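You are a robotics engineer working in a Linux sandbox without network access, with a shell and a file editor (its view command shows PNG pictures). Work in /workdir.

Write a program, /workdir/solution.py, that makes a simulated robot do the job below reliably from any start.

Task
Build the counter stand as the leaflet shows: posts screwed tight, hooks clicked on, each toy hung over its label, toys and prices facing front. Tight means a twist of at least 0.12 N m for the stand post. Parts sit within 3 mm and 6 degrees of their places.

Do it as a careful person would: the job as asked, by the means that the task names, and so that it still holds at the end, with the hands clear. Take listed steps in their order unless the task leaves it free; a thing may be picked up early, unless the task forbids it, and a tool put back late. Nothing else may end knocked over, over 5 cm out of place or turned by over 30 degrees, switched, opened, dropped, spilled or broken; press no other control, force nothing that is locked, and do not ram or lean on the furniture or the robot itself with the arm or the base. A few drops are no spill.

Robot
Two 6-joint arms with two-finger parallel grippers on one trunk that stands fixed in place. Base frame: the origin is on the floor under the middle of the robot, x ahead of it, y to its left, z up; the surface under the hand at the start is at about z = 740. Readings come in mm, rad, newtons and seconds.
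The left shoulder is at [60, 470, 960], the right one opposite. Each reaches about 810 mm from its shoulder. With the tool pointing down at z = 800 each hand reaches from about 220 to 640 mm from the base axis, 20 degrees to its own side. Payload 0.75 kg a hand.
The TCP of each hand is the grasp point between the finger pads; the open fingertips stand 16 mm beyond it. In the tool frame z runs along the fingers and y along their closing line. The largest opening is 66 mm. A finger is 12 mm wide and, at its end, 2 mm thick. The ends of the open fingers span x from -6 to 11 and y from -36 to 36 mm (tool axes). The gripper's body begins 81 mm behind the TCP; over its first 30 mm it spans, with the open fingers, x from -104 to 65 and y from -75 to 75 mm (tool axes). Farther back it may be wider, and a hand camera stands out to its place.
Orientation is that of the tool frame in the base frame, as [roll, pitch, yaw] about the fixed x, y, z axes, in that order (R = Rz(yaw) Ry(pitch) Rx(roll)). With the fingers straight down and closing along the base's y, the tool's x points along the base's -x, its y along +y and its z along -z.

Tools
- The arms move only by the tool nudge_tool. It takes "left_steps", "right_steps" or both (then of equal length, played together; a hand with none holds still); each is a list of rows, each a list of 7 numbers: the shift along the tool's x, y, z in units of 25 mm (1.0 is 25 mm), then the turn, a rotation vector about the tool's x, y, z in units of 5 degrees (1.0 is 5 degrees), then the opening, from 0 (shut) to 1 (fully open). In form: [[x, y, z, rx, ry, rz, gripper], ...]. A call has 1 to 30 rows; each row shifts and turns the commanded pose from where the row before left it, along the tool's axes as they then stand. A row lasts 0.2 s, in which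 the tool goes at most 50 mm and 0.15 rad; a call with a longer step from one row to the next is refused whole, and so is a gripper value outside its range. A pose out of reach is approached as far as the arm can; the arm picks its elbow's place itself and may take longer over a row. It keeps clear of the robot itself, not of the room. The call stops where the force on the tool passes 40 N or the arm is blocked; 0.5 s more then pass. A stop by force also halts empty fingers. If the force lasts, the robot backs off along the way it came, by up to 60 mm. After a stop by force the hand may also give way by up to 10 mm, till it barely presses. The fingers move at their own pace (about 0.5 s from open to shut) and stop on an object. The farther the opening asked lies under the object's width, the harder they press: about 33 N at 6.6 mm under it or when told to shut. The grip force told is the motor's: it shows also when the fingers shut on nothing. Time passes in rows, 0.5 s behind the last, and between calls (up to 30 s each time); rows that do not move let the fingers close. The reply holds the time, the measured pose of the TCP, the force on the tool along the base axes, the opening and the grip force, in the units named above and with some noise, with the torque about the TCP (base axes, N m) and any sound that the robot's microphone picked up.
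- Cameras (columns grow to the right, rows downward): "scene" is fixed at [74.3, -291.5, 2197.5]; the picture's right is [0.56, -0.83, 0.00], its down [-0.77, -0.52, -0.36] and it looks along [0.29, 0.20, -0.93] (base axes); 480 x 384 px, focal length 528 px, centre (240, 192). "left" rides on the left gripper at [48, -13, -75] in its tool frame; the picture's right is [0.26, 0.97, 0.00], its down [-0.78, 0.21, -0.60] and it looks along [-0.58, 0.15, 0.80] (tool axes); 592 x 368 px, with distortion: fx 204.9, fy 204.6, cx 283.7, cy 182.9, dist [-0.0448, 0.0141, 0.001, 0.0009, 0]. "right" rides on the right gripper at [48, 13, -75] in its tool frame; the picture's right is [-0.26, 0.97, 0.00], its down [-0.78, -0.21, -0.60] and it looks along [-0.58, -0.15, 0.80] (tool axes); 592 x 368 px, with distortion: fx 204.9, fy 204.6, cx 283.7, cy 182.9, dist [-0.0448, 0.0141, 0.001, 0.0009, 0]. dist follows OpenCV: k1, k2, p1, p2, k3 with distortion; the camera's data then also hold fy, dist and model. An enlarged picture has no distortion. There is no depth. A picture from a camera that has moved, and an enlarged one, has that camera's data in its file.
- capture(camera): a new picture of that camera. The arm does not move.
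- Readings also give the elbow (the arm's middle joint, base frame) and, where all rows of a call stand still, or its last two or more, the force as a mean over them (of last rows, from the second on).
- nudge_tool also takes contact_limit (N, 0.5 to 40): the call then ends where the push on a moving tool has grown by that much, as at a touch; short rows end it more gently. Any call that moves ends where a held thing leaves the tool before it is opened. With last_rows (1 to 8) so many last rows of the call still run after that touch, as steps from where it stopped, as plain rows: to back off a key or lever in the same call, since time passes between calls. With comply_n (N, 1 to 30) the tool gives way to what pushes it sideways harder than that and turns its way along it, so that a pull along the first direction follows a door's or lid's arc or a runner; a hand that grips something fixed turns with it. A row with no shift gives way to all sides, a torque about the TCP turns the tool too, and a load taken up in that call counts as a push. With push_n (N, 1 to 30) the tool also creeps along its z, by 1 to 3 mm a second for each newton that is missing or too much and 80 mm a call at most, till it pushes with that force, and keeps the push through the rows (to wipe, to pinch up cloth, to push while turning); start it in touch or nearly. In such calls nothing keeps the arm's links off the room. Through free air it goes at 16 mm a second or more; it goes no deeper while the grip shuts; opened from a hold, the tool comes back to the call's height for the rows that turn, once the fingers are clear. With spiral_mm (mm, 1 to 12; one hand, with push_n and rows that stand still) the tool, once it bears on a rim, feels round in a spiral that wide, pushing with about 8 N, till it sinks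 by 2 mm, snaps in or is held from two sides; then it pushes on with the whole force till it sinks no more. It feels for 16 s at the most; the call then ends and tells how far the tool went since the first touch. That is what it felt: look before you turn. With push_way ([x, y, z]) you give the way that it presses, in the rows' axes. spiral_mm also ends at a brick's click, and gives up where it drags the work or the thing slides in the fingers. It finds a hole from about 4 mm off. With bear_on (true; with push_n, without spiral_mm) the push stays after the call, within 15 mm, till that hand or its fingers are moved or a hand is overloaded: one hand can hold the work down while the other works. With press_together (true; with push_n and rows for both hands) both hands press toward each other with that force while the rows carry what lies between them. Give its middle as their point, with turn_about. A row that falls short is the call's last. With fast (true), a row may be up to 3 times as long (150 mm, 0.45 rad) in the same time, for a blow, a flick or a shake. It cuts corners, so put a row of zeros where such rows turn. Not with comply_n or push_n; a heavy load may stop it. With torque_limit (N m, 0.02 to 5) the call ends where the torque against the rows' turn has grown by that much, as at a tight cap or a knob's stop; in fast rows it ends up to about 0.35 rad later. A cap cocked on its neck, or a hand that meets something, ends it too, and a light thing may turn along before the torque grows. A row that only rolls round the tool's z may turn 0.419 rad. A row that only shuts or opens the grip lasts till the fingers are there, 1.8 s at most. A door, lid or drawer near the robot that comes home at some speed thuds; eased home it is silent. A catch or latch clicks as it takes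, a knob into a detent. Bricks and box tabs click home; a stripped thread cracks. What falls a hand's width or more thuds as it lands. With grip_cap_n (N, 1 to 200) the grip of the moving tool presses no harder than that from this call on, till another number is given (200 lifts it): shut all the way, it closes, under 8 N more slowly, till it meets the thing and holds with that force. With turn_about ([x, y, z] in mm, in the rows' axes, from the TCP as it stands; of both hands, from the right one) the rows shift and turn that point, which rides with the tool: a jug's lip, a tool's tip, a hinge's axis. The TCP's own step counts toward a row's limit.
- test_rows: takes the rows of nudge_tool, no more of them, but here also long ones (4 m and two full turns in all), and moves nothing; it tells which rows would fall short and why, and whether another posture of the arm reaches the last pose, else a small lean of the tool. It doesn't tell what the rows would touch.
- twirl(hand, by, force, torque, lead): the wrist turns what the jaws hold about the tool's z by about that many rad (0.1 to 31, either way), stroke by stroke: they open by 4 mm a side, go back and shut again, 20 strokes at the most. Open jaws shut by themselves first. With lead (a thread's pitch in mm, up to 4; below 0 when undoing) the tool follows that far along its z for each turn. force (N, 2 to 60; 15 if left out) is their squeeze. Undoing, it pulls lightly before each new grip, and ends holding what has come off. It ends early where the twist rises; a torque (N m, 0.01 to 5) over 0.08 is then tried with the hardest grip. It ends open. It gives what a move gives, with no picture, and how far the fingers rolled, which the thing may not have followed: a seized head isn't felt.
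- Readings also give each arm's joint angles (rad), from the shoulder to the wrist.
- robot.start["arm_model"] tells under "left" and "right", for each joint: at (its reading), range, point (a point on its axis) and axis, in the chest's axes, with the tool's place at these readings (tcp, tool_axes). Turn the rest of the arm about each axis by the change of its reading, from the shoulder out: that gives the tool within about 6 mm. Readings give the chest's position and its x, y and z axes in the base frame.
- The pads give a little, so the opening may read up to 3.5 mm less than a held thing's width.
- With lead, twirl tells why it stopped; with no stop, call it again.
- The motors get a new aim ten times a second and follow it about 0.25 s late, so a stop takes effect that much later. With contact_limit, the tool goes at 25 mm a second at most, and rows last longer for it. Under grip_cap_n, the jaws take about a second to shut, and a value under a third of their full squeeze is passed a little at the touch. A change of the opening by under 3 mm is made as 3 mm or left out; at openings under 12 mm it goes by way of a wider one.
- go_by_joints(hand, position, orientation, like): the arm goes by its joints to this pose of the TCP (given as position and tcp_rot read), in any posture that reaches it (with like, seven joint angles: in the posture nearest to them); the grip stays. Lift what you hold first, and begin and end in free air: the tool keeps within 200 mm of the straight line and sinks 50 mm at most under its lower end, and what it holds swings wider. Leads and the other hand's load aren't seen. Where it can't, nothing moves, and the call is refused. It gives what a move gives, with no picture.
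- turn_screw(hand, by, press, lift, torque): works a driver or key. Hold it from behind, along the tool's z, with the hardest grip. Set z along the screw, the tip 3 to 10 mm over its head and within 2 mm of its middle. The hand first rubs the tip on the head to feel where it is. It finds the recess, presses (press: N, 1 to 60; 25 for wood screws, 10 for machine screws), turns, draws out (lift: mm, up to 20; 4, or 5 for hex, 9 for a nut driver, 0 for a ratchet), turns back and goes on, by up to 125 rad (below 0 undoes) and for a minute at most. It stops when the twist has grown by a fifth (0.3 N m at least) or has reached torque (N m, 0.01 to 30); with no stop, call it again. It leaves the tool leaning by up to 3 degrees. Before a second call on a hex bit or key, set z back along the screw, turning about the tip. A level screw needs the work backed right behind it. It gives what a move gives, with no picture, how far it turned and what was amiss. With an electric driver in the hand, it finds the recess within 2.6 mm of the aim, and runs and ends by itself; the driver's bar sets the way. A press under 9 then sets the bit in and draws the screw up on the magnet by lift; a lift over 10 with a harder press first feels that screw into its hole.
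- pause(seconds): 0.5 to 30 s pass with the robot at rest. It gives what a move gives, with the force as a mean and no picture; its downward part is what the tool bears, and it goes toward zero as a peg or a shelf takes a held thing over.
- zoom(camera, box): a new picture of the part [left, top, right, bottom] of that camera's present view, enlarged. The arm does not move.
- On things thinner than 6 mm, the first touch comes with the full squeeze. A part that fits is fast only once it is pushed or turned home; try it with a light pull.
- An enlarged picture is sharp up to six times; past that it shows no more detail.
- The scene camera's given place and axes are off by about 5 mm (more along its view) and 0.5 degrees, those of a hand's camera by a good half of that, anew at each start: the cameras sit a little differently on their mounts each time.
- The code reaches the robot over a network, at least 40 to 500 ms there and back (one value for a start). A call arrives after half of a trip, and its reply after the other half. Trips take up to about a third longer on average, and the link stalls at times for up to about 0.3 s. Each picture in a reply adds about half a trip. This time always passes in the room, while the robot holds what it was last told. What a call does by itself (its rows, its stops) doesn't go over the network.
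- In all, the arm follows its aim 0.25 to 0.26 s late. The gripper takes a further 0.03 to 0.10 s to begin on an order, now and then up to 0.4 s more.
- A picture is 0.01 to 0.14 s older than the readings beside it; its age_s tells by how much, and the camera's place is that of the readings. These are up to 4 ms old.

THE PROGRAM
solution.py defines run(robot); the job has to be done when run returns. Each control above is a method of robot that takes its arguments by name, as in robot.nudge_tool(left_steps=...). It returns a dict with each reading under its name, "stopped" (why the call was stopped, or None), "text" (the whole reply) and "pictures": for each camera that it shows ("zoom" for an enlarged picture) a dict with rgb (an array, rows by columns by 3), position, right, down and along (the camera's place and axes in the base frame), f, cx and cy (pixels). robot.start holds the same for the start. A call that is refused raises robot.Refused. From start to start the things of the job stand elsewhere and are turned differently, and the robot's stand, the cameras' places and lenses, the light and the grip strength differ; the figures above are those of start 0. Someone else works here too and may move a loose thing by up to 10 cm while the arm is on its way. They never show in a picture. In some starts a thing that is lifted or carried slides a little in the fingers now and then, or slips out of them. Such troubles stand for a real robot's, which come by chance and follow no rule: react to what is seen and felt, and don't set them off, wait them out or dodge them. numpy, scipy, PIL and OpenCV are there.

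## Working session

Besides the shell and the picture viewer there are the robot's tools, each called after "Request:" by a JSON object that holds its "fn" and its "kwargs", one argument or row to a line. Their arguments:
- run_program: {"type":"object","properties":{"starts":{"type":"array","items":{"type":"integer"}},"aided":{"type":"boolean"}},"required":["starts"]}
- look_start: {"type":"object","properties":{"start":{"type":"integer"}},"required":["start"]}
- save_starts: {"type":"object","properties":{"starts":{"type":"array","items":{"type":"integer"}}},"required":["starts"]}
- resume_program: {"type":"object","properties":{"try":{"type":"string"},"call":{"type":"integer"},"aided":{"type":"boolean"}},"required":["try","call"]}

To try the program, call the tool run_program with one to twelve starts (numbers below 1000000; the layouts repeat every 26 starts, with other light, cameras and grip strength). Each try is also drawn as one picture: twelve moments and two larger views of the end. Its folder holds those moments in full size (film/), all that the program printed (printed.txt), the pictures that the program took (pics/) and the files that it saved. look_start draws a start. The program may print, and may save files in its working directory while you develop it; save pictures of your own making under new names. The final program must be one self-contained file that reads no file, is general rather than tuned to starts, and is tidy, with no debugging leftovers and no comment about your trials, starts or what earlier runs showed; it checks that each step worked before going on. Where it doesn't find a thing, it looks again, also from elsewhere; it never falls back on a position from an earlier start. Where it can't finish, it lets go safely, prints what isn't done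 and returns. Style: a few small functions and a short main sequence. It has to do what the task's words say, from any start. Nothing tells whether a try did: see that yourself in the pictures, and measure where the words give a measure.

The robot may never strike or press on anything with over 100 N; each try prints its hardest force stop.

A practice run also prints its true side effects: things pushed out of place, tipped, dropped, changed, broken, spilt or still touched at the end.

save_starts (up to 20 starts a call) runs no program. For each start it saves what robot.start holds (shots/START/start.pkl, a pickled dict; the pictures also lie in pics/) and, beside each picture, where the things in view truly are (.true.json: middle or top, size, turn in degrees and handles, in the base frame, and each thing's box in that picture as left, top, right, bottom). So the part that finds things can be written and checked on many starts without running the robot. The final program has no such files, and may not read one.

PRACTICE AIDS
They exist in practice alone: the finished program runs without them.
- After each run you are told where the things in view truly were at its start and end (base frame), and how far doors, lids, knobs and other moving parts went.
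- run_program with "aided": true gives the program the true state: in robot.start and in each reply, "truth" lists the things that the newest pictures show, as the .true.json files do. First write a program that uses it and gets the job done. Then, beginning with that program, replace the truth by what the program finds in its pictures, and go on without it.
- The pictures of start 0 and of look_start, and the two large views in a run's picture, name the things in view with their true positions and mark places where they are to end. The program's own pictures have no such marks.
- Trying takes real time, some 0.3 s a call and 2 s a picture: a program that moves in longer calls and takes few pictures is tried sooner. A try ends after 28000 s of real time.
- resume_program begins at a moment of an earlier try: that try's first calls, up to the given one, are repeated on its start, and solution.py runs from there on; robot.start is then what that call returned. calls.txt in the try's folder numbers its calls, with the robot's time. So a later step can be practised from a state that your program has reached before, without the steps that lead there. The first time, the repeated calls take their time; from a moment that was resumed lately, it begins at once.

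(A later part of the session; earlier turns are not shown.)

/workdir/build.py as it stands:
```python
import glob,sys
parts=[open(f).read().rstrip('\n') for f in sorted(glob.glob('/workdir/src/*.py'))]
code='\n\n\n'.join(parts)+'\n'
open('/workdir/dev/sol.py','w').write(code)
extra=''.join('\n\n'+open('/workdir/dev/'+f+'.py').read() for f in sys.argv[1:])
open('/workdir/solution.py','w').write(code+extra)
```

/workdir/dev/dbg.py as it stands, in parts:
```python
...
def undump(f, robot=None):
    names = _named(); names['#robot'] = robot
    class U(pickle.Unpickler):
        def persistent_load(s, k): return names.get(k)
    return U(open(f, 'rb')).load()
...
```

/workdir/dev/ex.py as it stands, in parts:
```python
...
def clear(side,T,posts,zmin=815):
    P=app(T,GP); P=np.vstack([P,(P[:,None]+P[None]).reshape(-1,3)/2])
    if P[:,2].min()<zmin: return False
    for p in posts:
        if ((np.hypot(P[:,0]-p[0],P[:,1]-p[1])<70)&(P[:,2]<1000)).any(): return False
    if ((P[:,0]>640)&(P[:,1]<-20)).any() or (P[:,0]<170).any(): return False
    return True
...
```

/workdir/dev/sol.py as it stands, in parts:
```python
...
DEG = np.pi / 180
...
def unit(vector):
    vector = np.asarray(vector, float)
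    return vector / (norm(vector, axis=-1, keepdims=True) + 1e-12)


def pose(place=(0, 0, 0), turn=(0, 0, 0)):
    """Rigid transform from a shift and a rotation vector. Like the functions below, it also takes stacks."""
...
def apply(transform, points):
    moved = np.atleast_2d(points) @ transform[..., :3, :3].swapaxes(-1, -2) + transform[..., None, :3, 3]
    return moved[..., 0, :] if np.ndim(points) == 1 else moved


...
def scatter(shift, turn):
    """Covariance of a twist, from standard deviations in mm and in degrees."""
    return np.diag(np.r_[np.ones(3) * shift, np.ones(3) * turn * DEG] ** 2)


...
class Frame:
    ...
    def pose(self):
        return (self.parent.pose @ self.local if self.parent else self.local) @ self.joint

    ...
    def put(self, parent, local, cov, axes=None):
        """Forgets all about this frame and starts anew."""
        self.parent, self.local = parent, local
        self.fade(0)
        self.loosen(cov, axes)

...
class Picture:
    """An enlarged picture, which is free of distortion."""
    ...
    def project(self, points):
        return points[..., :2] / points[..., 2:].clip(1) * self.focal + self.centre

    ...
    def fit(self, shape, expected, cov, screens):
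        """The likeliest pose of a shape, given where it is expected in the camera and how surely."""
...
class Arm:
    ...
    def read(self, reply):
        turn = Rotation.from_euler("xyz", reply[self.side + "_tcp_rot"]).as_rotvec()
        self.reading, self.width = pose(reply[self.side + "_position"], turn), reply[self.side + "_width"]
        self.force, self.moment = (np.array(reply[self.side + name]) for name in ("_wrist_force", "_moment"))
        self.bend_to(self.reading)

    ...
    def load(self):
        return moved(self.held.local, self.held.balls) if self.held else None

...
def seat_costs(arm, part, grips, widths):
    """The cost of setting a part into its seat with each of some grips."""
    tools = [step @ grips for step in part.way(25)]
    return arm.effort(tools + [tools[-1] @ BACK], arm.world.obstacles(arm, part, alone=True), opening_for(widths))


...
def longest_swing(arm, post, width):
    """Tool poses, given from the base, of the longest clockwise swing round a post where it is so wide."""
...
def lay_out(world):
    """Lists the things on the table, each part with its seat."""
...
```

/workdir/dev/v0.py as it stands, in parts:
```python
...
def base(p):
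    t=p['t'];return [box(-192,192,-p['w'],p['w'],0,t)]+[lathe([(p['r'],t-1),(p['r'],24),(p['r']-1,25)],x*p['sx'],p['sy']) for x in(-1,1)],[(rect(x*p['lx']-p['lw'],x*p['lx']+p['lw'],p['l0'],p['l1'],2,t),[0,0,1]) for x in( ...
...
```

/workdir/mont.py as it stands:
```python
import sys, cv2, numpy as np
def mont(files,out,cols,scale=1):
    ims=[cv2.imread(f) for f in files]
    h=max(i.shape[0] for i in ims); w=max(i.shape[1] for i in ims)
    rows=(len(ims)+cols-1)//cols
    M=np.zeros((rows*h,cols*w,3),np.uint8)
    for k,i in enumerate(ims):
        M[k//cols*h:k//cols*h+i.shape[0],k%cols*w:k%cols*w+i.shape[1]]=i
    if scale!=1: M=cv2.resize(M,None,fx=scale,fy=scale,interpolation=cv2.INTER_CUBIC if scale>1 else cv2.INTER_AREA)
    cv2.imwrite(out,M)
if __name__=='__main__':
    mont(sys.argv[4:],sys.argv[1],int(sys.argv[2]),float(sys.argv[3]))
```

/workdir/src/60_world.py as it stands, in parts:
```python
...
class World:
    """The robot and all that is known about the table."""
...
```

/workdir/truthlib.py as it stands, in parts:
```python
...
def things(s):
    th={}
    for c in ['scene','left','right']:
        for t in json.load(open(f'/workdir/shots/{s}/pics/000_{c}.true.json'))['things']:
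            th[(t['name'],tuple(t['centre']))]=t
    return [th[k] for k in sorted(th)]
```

```bash
cd /workdir
cat > tmp/h.py <<'E'
import sys; sys.path.insert(0,'/workdir')
exec(open('/workdir/dev/sol.py').read()); exec(open('/workdir/dev/dbg.py').read()); exec(open('/workdir/dev/x.py').read())
import glob
def note(*a): print(*a)
def sheet(ims, cols, name):
    h=max(i.shape[0] for i in ims); w=max(i.shape[1] for i in ims); rows=-(-len(ims)//cols)
    S=np.zeros((rows*h,cols*w,3),'u1')
    for k,i in enumerate(ims): S[k//cols*h:k//cols*h+i.shape[0],k%cols*w:k%cols*w+i.shape[1]]=i if i.ndim==3 else i[...,None]
    cv2.imwrite(name,S)
E
cat > tmp/t1.py <<'E'
exec(open('/workdir/tmp/h.py').read())
ims=[]
for f in sorted(glob.glob('runs/029_*/fits/*_card.pkl')):
    d=undump(f); fit=d['fit']
    if fit.share<0.47: continue
    p=Picture(d['data'])
    g=np.stack(np.meshgrid(np.arange(-40,40,.5),[0],np.arange(60,-60,-.5),indexing='ij'),-1)[:,0].swapaxes(0,1)
    if inv(fit.pose)[1,3]>0: g=g[:,::-1]
    im=cv2.remap(p.rgb[...,::-1].copy(),p.project(apply(fit.pose,g)).astype('f4'),None,cv2.INTER_CUBIC)
    cv2.putText(im,'%s %s %.2f'%(f[14:16],f[22:26],fit.share),(2,12),0,.45,(0,0,255),1); ims.append(im)
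sheet(ims,10,'tmp/a.jpg'); print(len(ims))
E
python build.py dbg x e9; python tmp/t1.py
```

```text
36
```

View /workdir/tmp/a.jpg

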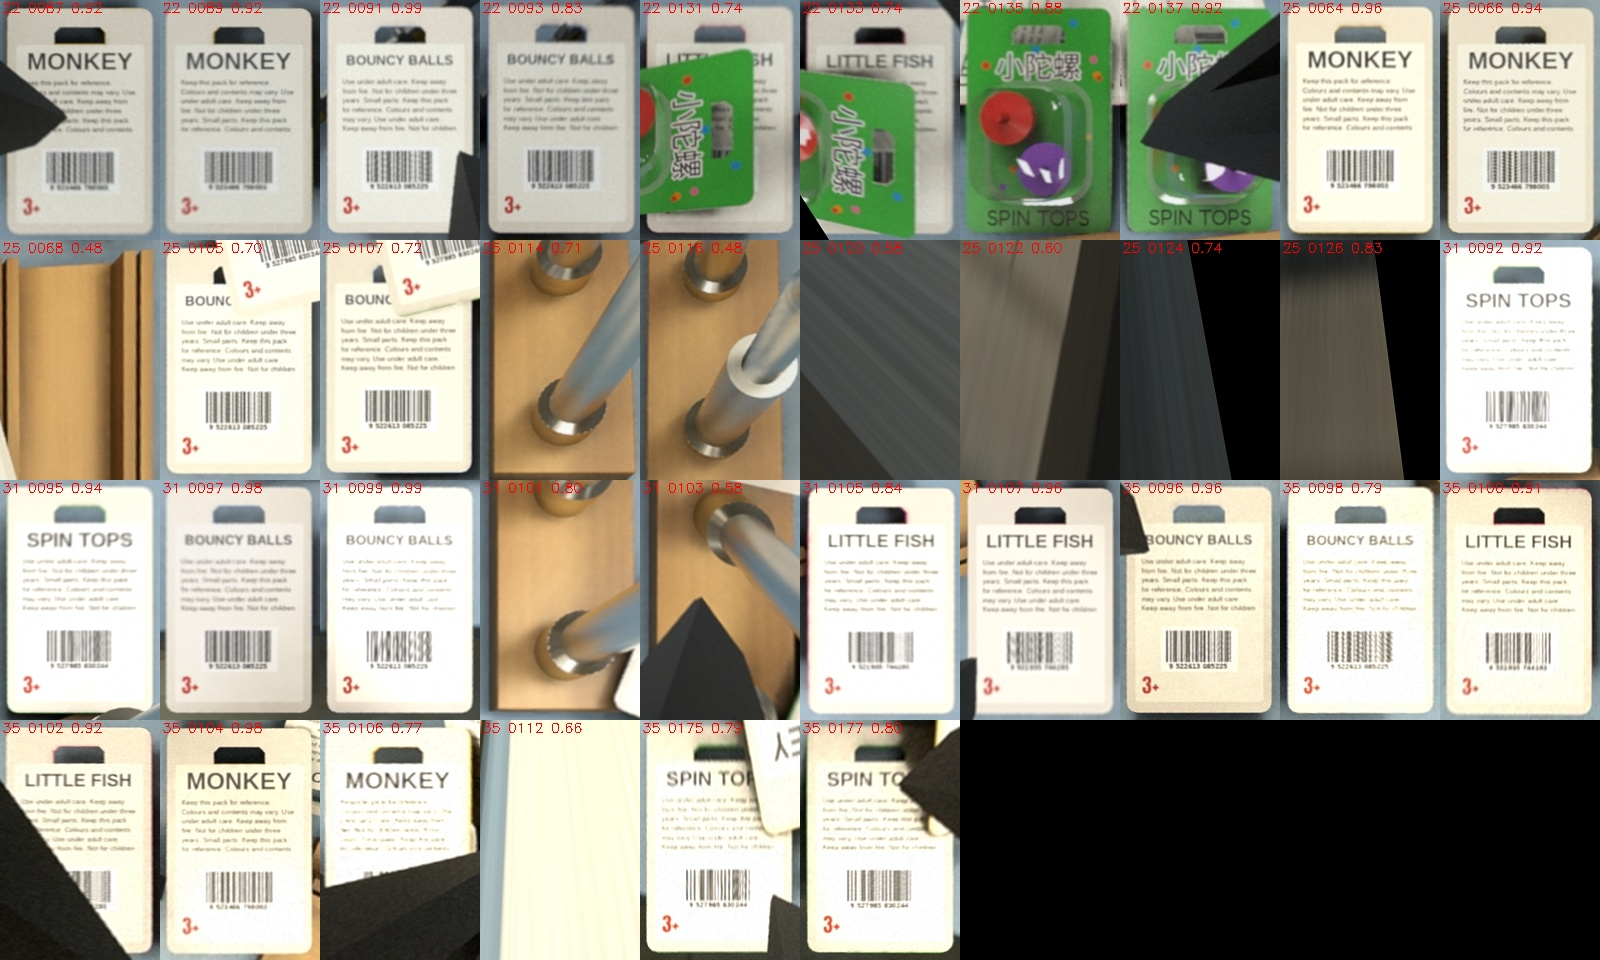

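```bash
cd /workdir && cat > tmp/t2.py <<'E'
exec(open('/workdir/tmp/h.py').read())
ims=[]
for f in sorted(glob.glob('runs/029_*/fits/*_price_holder.pkl')):
    d=undump(f); fit=d['fit']
    if fit.share<0.4: continue
    p=Picture(d['data']); e=inv(fit.pose)[:3,3]; s=np.sign(e[1])
    g=np.stack(np.meshgrid(np.arange(-32,32,.25),[5.5*s],np.arange(36,-6,-.25),indexing='ij'),-1)[:,0].swapaxes(0,1)
    if s>0: g=g[:,::-1]
    im=cv2.remap(p.rgb[...,::-1].copy(),p.project(apply(fit.pose,g)).astype('f4'),None,cv2.INTER_CUBIC)
    cv2.putText(im,'%s %s %.2f c%.2f'%(f[14:16],f[22:26],fit.share,abs(unit(e)[1])),(2,12),0,.45,(0,0,255),1); ims.append(im)
sheet(ims,6,'tmp/a.jpg'); print(len(ims))
E
python tmp/t2.py
```

```text
35
```

View /workdir/tmp/a.jpg

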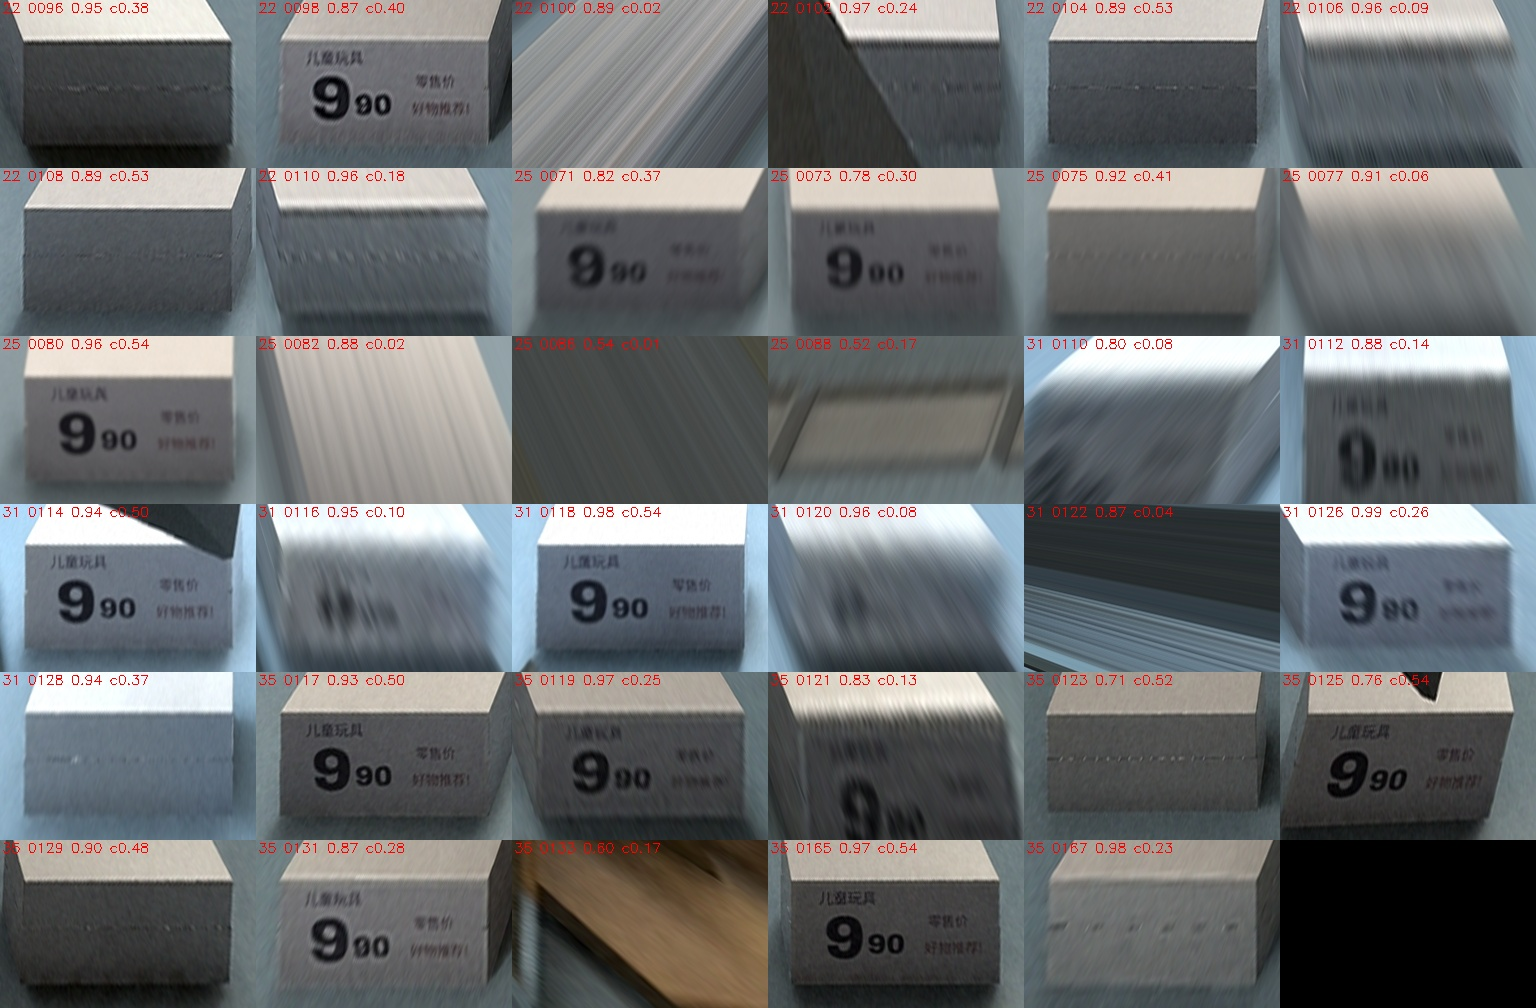

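```bash
cd /workdir && cat dev/fake.py truthlib.py dev/e4.py dev/e5.py dev/e6.py dev/e7.py dev/e8.py; python - <<'E'
import sys; sys.path.insert(0,'/workdir')
from truthlib import things
for s in range(26):
    T=things(s); b=[t for t in T if t['name']=='stand base'][0]; r=[t for t in T if t['name']=='hook bar'][0]; h=[t for t in T if t['name']=='header sign'][0]
    print(s,'base',b['centre'][:2].round(),b['yaw'],'bar',r['centre'][:2].round(),r['yaw'],r['tilt'],'hdr',h['centre'][:2].round(),h['yaw'],h['tilt'])
E
```

```text
import pickle,numpy as np,sys,os
sys.path.insert(0,'/workdir')
import solution as S
class Fake:
    Refused=KeyError
    def __init__(s,n):
        s.start=pickle.load(open(f'/workdir/shots/{n}/start.pkl','rb'));s.r=dict(s.start)
    def T(s,k): return S.pose(s.r[k+'_position'],S.Rotation.from_euler('xyz',s.r[k+'_tcp_rot']).as_rotvec())
    def set(s,k,T): s.r[k+'_position']=T[:3,3];s.r[k+'_tcp_rot']=S.Rotation.from_matrix(T[:3,:3]).as_euler('xyz');return s.r
    def nudge_tool(s,**a):
        for k in('left','right'):
            T=s.T(k)
            for r in a.get(k+'_steps',[]):
                r=np.array(r);assert S.norm(r[:3])<=2 and S.norm(r[3:6])*5*S.DEG<=.15,r
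                T=T@S.pose(r[:3]*25,r[3:6]*5*S.DEG);s.r[k+'_width']=r[6]*66
            s.set(k,T)
        return s.r
    def go_by_joints(s,hand,position,orientation,like): s.r[hand+'_position']=position;s.r[hand+'_tcp_rot']=orientation;return s.r
    def zoom(s,camera,box):
        p=dict(s.start['pictures'][camera])
        if camera!='scene':
            T=s.T(camera)@[a for a in S.DBG.world.arms if a.side==camera][0].camera.told
            p.update(right=T[:3,0],down=T[:3,1],along=T[:3,2],position=T[:3,3])
        return dict(text='',pictures=dict(zoom=p))
if __name__=='__main__':
    os.makedirs('/workdir/tmp/fake',exist_ok=True);os.chdir('/workdir/tmp/fake');S.run(Fake(5))
import json
def things(s):
    th={}
    for c in ['scene','left','right']:
        for t in json.load(open(f'/workdir/shots/{s}/pics/000_{c}.true.json'))['things']:
            th[(t['name'],tuple(t['centre']))]=t
    return [th[k] for k in sorted(th)]
def run(robot):
    w = restore(robot, '/workdir/runs/012_start5/state_free.pkl'); L, R = w.arms; base = w.by['base'][0]; b = w.by['post'][0]; a = L
    b.put(base, pose((-172, 42, 16)), scatter(.5, 1)); foot = b.pose[:3, 3]
    w.view(R, foot[None] + 5 * Z, (-.3, -1, .35), 280); w.look(R.camera, b.middle, 140, base, b)
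    A = -np.arange(0, 720, 6) * DEG; S = pose(turn=A[:, None] * Z); runs = []
    for z in (120, 165, 200):
      for p in (30, 45, 60, 70, 80, 90):
        if z < 200 and p > 60: continue
        for g in pinch((0, 0, z), Y, X, [p], 2):
            q = a.solve(base.pose @ pose((-172, 42, 15)) @ S @ g); ok = (leeway(q) > .03)
            ok[ok] = a.room(q[ok], w.obstacles(a, b), 30) > 10 if ok.any() else []
            ok = ok[1:] & ok[:-1] & (abs(np.diff(q, axis=0)).max(1) < .35); n = 0; top = (0, 0)
            for i, o in enumerate(ok): n = (n + 1) * o; top = max(top, (n, i))
            runs.append((top[0], z, p, q[top[1] - top[0] + 1:top[1] + 2]))
    note([(int(r[0]) * 6, r[1], r[2]) for r in runs]); q = max(runs, key=lambda r: r[0])[3][:51]
    qb = a.solve(a.poses(q)[6] @ pose(-45 * Z)); k = leeway(qb).argmax(); a.grip(34); a.travel(qb[k]); a.glide(a.poses(q[k])[6]); a.follow(q[k::-1])
    for s in range(6):
        a.settle(a.poses(q[0])[6]); a.grip(0); note('GRIP', a.width); tight = False
        for i in range(0, len(q) - 1, 10):
            a.follow(q[i:i + 11], 25, free=False); lag = turn_of(a.tool.pose @ inv(a.poses(a.goal)[6])) / DEG; note('LAG', lag, a.moment)
            if lag[2] > 1.2: tight = True; break
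        a.grip(30); shot(w, R.camera, foot, 25, 's%d' % s); base.loosen(scatter((3, 3, 0), (0, 0, 3)), b.pose); b.loosen(scatter(1, .5)); w.look(R.camera, b.middle, 170, base, b); note(rel(b, base), turn_of(base.pose) / DEG)
        if tight or abs(turn_of(base.pose)[2] / DEG + 90) > 3 or DBG.fit.share < .5: break
        a.follow(q[::-1])
    checkpoint(w, 'screwed')
def run(robot):
    w = restore(robot, '/workdir/runs/014_start5/state_screwed.pkl'); L, R = w.arms; base = w.by['base'][0]; b = w.by['post'][0]; a = L
    b.put(base, pose((-172, 42, 12)), scatter(.5, 1)); foot = b.pose[:3, 3]
    A = -np.arange(0, 720, 6) * DEG; S = pose(turn=A[:, None] * Z); runs = []
    for g in pinch((0, 0, 120), Y, X, [60], 2):
            q = a.solve(base.pose @ pose((-172, 42, 12)) @ S @ g); ok = (leeway(q) > .03)
            ok[ok] = a.room(q[ok], w.obstacles(a, b), 30) > 10 if ok.any() else []
            ok = ok[1:] & ok[:-1] & (abs(np.diff(q, axis=0)).max(1) < .35); n = 0; top = (0, 0)
            for i, o in enumerate(ok): n = (n + 1) * o; top = max(top, (n, i))
            runs.append((top[0], q[top[1] - top[0] + 1:top[1] + 2]))
    q = max(runs, key=lambda r: r[0])[1][:51]
    q0 = q
    for op, cap, pace, dz in ((30, 200, 25, 0), (0, 200, 25, 0), (0, 13, 25, 0), (0, 200, 25, -8), (0, 200, 25, 10), (0, 200, 25, 22)):
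        q = a.solve(a.poses(q0[2:-2])[6] @ pose(dz * Z)); a.settle(a.poses(q[0])[6]); a.grip(op, grip_cap_n=cap); M = []
        for i in range(0, len(q) - 3, 3):
            a.follow(q[i:i + 4], pace, free=False); M.append((a.moment[2], -a.moment @ a.reading[:3, 2]))
        note('LIM', op, cap, dz, a.width, DBG.reply['left_gripper_force'], np.array(M).T[1], np.mean(M, 0).round(3).tolist())
        a.grip(30); a.follow(q[::-1])
        base.loosen(scatter((3, 3, 0), (0, 0, 3)), b.pose); w.look(R.camera, b.middle, 170, base); note('BASE', turn_of(base.pose) / DEG, b.pose[:3, 3])
    r = w.call('pause', seconds=.5); print(r['text'], list(r))
def run(robot):
    w = restore(robot, '/workdir/runs/025_start5/state_pressed.pkl'); L, R = w.arms; upgrade(w)
    b = w.by['holder'][0]; press(R, b, (0, 0, 26), (27,))
    b = w.by['sign'][0]; b.host, b.seat = w.base, pose((0, 42, 205))
    a = set_in(pick(w, b), b, w.by['post'] + w.by['bar']); settle_on(w, a, b); checkpoint(w, 'sign')
    for a, x in ((L, -172), (R, 172)):
        a.park(); w.view(a.other, apply(b.pose, [(x, 0, 0)]), (-1, -.5 * a.sign, .2), 220)
        press(a, b, (x, 0, 32), (0, 8, 16, 26)); shot(w, a.other.camera, apply(b.pose, (x, 0, 0)), 50, 'cap' + a.side)
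def run(robot):
    import re; start = int(re.search(r'start(\d+)', os.getcwd())[1]); sys.path.insert(0, '/workdir'); from truthlib import things
    w = World(robot); t = [t for t in things(start % 26) if 'base' in t['name']][0]
    base = Body(w.belief, 'base', BASE); base.put(None, pose((*t['centre'][:2], 740), t['yaw'] * DEG * Z), scatter((3, 3, .1), (.03, .03, 1))); base.known = True; w.bodies.append(base)
    ROOM.append(Shape([box((180, 1100), both(900), (700, 1010))]))
    def save(c, n, lo, hi):
        p = PlanView(w, c, lo, hi); cv2.imwrite(n + '.png', p.rgb[..., ::-1]); p.light = None; dump((p, w.screens(c, base)), n + '.pkl')
    for a in w.arms: a.glide(pose(max(1100 - a.tool.pose[2, 3], 20) * Z) @ a.tool.pose, free=False)
    for a in w.arms: a.park(); a.grip(0); note('GRIP', DBG.reply[a.side + '_gripper_force']); a.grip(66)
    w.look(w.scene, base.middle, 200, base); save(w.scene, 'ms', (170, -780), (950, 780))
    for a in w.arms:
        for k, way in enumerate([(-.3, .4, 1), (-.7, .1, 1), (-.3, .8, 1), (0, 0.2, 1)]):
            w.view(a, apply(base.pose, box(both(100), both(40), [30])), np.multiply(way, [1, a.sign, 1]), 450); w.look(a.camera, base.middle, 230, base)
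        for k, y in enumerate((420, 120)):
            c = np.array([520, y * a.sign, 740]); w.view(a, c[None], (-.3, 0, 1), 430); save(a.camera, 'm' + a.side[0] + str(k), c[:2] - (350, 380), c[:2] + (390, 380))
        a.park()
    import resource; note('MEM', resource.getrusage(0).ru_maxrss)
def run(robot):
    w = World(robot)
    ROOM.append(Shape([box((180, 1100), both(900), (700, 1010))]))
    for a in w.arms: a.glide(pose(max(1100 - a.tool.pose[2, 3], 20) * Z) @ a.tool.pose, free=False)
    for a in w.arms: a.park(); a.grip(0); note('GRIP', DBG.reply[a.side + '_gripper_force']); a.grip(66)
    p = PlanView(w, w.scene, (170, -780), (1100, 780)); cv2.imwrite('ms.png', p.rgb[..., ::-1]); p.light = None; dump((p, w), 'ms.pkl')Traceback (most recent call last):
  File "<stdin>", line 5, in <module>
AttributeError: 'list' object has no attribute 'round'. Did you mean: 'count'?
```

```bash
cd /workdir && ls shots/12/pics | head; python mont.py tmp/a.jpg 2 1.6 shots/12/pics/*scene.png shots/17/pics/*scene.png shots/19/pics/*scene.png shots/22/pics/*scene.png
```

```text
000_left.json
000_left.png
000_left.true.json
000_right.json
000_right.png
000_right.true.json
000_scene.json
000_scene.png
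000_scene.true.json
```

View /workdir/tmp/a.jpg

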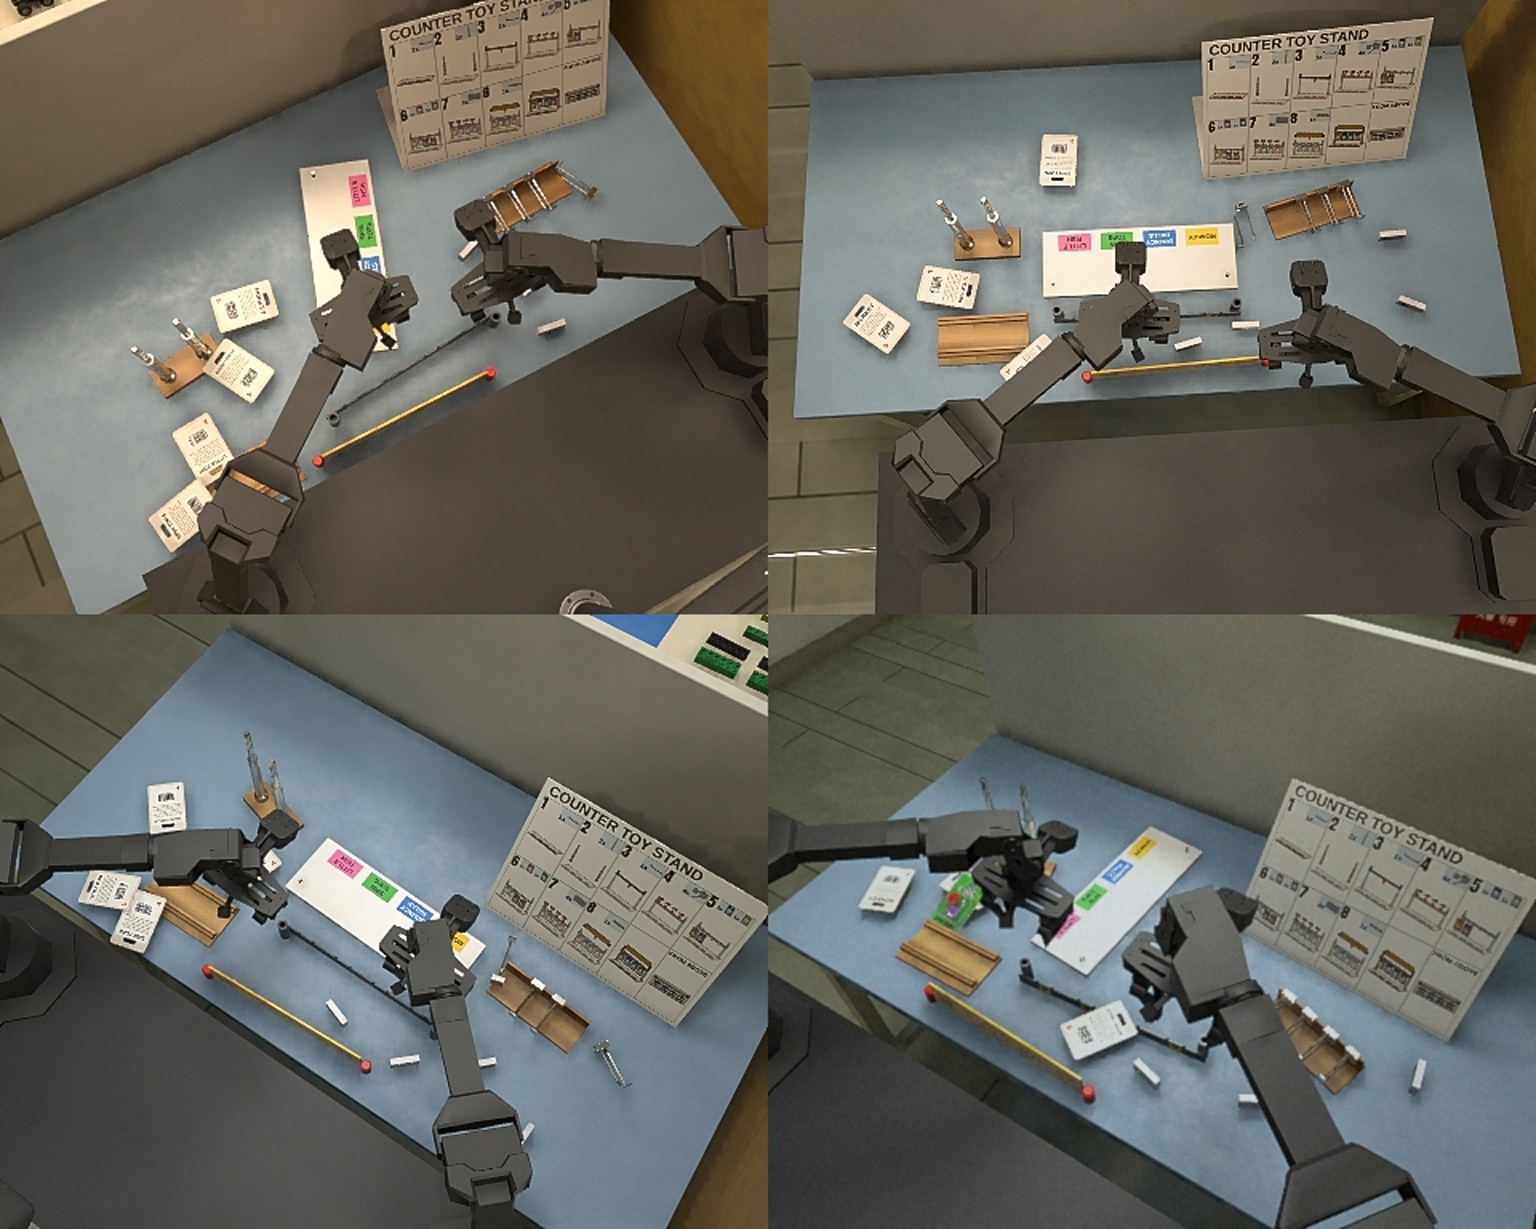

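```bash
cd /workdir && cat > tmp/t3.py <<'E'
exec(open('/workdir/tmp/h.py').read())
from truthlib import things
class R: Refused=KeyError; start=pickle.load(open('shots/5/start.pkl','rb'))
def note(*a): pass
w=World(R()); order=lay_out(w); w.wanted.clear()
def ev(x,y,yaw):
    for b in w.bodies: b.known=False
    w.base.put(None,pose((x,y,740),yaw*DEG*Z),scatter(0,0)); w.base.known=True; out=[]
    for p in order:
        c=min((seat_costs(a,p,p.kind.grips,p.kind.widths).min(0)+p.kind.costs).min() for a in w.arms)
        p.put(p.host,p.seat,scatter(0,0)); p.known=True; out.append('%s%4.1f'%(p.name[0],c))
        if p.name=='post':
            out.append('(%d,%d)'%tuple(max(len(longest_swing(a,p,wd)) for a in w.arms) for wd in (20,28)))
    return ' '.join(out)
if __name__=='__main__':
  for s in range(26):
    b=[t for t in things(s) if t['name']=='stand base'][0]; t=time.time()
    print(s,np.round(b['centre'][:2]),b['yaw'],ev(*b['centre'][:2],b['yaw']),flush=True)
  print(time.time()-t)
E
python tmp/t3.py
```

```text
0 [593. 144.] -90.0 p 0.3 (26,10) p 1.5 (5,2) b 1.7 h 0.8 h 0.9 h 1.0 h 1.8 c 0.4 c 1.4 c 2.8 c 1.8 p 0.6 p 0.8 p 1.1 p 1.3 h inf
1 [542.  37.] -80.0 p 0.2 (32,14) p 0.5 (18,7) b 1.7 h 0.7 h 1.0 h 1.5 h 0.8 c 0.4 c 1.3 c 3.0 c 0.8 p 0.6 p 0.8 p 0.9 p 0.7 h 3.9
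2 [506.  27.] -100.0 p 0.3 (27,11) p 0.2 (32,14) b 1.8 h 0.8 h 0.8 h 1.1 h 0.7 c 0.4 c 1.4 c 1.5 c 0.5 p 0.6 p 0.7 p 0.9 p 0.6 h 3.7
3 [465. 136.] -91.0 p 0.2 (45,18) p 0.4 (23,10) b 0.2 h 0.7 h 0.7 h 0.7 h 0.9 c 0.4 c 1.1 c 1.1 c 0.5 p 0.6 p 0.6 p 0.6 p 0.6 h 0.6
4 [490.  -7.] -100.0 p 0.3 (27,11) p 0.2 (37,16) b 1.6 h 0.8 h 0.8 h 0.9 h 0.7 c 0.4 c 1.5 c 1.1 c 0.4 p 0.6 p 0.8 p 0.8 p 0.6 h 2.3
5 [525.  50.] -90.0 p 0.3 (31,13) p 0.4 (24,10) b 1.9 h 0.7 h 0.7 h 1.4 h 0.8 c 0.4 c 1.2 c 2.6 c 0.4 p 0.6 p 0.7 p 0.7 p 0.6 h 5.3
6 [525.  50.] -90.0 p 0.3 (31,13) p 0.4 (24,10) b 1.9 h 0.7 h 0.7 h 1.4 h 0.8 c 0.4 c 1.2 c 2.6 c 0.4 p 0.6 p 0.7 p 0.7 p 0.6 h 5.3
7 [475.  60.] -90.0 p 0.2 (40,15) p 0.3 (28,12) b 0.7 h 0.7 h 0.7 h 0.9 h 0.7 c 0.4 c 1.1 c 1.3 c 0.4 p 0.6 p 0.6 p 0.7 p 0.6 h 2.2
8 [546.  38.] -96.0 p 0.4 (24,11) p 0.4 (24,11) b 2.0 h 1.0 h 0.8 h 1.2 h 0.8 c 0.5 c 2.0 c 2.8 c 0.5 p 0.6 p 0.8 p 0.7 p 0.6 h inf
9 [522.  50.] -89.0 p 0.2 (32,14) p 0.4 (23,10) b 1.9 h 0.7 h 0.7 h 1.4 h 0.8 c 0.4 c 1.2 c 2.6 c 0.4 p 0.5 p 0.7 p 0.7 p 0.6 h 4.7
10 [516.  35.] -87.0 p 0.2 (33,14) p 0.3 (24,10) b 2.0 h 0.7 h 0.8 h 1.4 h 0.8 c 0.4 c 1.2 c 2.6 c 0.4 p 0.6 p 0.7 p 0.7 p 0.6 h 4.0
11 [475. 100.] -90.0 p 0.2 (43,17) p 0.4 (24,11) b 0.3 h 0.7 h 0.7 h 0.7 h 0.8 c 0.4 c 1.1 c 1.1 c 0.5 p 0.6 p 0.6 p 0.7 p 0.6 h 1.7
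12 [541.  55.] -19.0 p 0.2 (45,19) p 4.8 (0,0) b 0.4 h 0.8 h 1.1 h 2.4 h inf c 0.4 c 2.5 c 8.3 c inf p 0.6 p 0.8 p 2.1 p 3.2 h 1.1
13 [544. -31.] -89.0 p 0.4 (23,10) p 0.3 (27,11) b 2.1 h 0.8 h 1.3 h 0.8 h 0.8 c 0.4 c 2.9 c 1.7 c 0.4 p 0.6 p 1.1 p 0.6 p 0.6 h inf
14 [498.  40.] -86.0 p 0.2 (36,15) p 0.3 (25,11) b 1.9 h 0.7 h 0.7 h 1.3 h 0.8 c 0.4 c 1.1 c 2.2 c 0.4 p 0.6 p 0.7 p 0.6 p 0.6 h 2.6
15 [541. 140.] -95.0 p 0.2 (31,13) p 0.6 (15,6) b 1.5 h 0.7 h 0.8 h 0.8 h 1.2 c 0.4 c 1.1 c 1.4 c 0.7 p 0.6 p 0.7 p 0.8 p 0.8 h inf
16 [559.  52.] -94.0 p 0.4 (24,11) p 0.4 (21,9) b 2.0 h 1.0 h 0.8 h 1.5 h 1.0 c 0.5 c 2.0 c 4.3 c 0.5 p 0.6 p 0.8 p 0.8 p 0.6 h inf
17 [533. 124.] 89.0 p 0.3 (25,11) p 0.2 (45,18) b 0.3 h 1.7 h 0.9 h 0.9 h 0.7 c inf c inf c inf c 1.3 p 2.0 p 1.9 p 0.9 p 0.8 h 0.4
18 [467. -68.] -92.0 p 0.3 (28,12) p 0.2 (43,17) b 0.4 h 0.7 h 0.8 h 0.7 h 0.7 c 0.4 c 1.2 c 1.1 c 0.4 p 0.6 p 0.8 p 0.6 p 0.6 h 1.9
19 [531.   7.] 87.0 p 0.2 (38,16) p 0.2 (37,15) b 1.7 h 1.3 h 1.5 h 1.2 h 1.3 c 1.1 c inf c inf c 2.5 p 0.8 p 2.3 p 2.0 p 1.3 h 2.2
20 [564.  37.] -89.0 p 0.3 (25,11) p 0.5 (20,8) b 2.4 h 0.8 h 1.0 h 1.4 h 0.9 c 0.4 c 2.2 c 5.3 c 0.6 p 0.6 p 0.8 p 0.8 p 0.6 h inf
21 [525. -50.] -90.0 p 0.4 (23,10) p 0.3 (31,13) b 1.9 h 0.8 h 1.5 h 0.7 h 0.7 c 0.4 c 2.6 c 1.2 c 0.4 p 0.6 p 0.9 p 0.6 p 0.6 h 5.3
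22 [676. 176.] 175.0 p inf (0,0) p 0.2 (34,14) b 2.2 h inf h 2.2 h 1.2 h 0.8 c inf c inf c 1.8 c 0.8 p inf p 3.0 p 1.0 p 0.6 h 3.0
23 [540.  37.] -92.0 p 0.3 (27,11) p 0.4 (24,10) b 2.1 h 0.8 h 0.8 h 1.3 h 0.8 c 0.4 c 1.6 c 2.8 c 0.4 p 0.6 p 0.7 p 0.7 p 0.6 h inf
24 [460. 103.] -89.0 p 0.2 (45,18) p 0.3 (26,11) b 0.2 h 0.7 h 0.7 h 0.7 h 0.8 c 0.4 c 1.1 c 1.1 c 0.5 p 0.6 p 0.6 p 0.6 p 0.6 h 0.8
25 [491.  70.] -88.0 p 0.2 (38,15) p 0.3 (24,11) b 0.8 h 0.7 h 0.7 h 1.0 h 0.8 c 0.4 c 1.1 c 1.3 c 0.5 p 0.6 p 0.6 p 0.7 p 0.6 h 2.2
1.0733067989349365
```

```bash
cd /workdir && ls runs/029_start25/fits/*hook.jpg | tr '\n' ' '; python mont.py tmp/a.jpg 3 1 runs/029_start25/fits/01{40,42}*.jpg runs/029_start25/fits/01{44,46,49,51,57,59,79,81}*hook.jpg 2>&1 | tail -1
```

```text
runs/029_start25/fits/0144_r_hook.jpg runs/029_start25/fits/0146_r_hook.jpg runs/029_start25/fits/0149_r_hook.jpg runs/029_start25/fits/0151_r_hook.jpg runs/029_start25/fits/0153_r_hook.jpg runs/029_start25/fits/0155_r_hook.jpg runs/029_start25/fits/0157_r_hook.jpg runs/029_start25/fits/0159_r_hook.jpg runs/029_start25/fits/0161_r_hook.jpg runs/029_start25/fits/0163_r_hook.jpg runs/029_start25/fits/0171_l_hook.jpg runs/029_start25/fits/0179_r_hook.jpg runs/029_start25/fits/0181_r_hook.jpg runs/029_start25/fits/0207_r_hook.jpg runs/029_start25/fits/0209_r_hook.jpg runs/029_start25/fits/0211_r_hook.jpg 
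```

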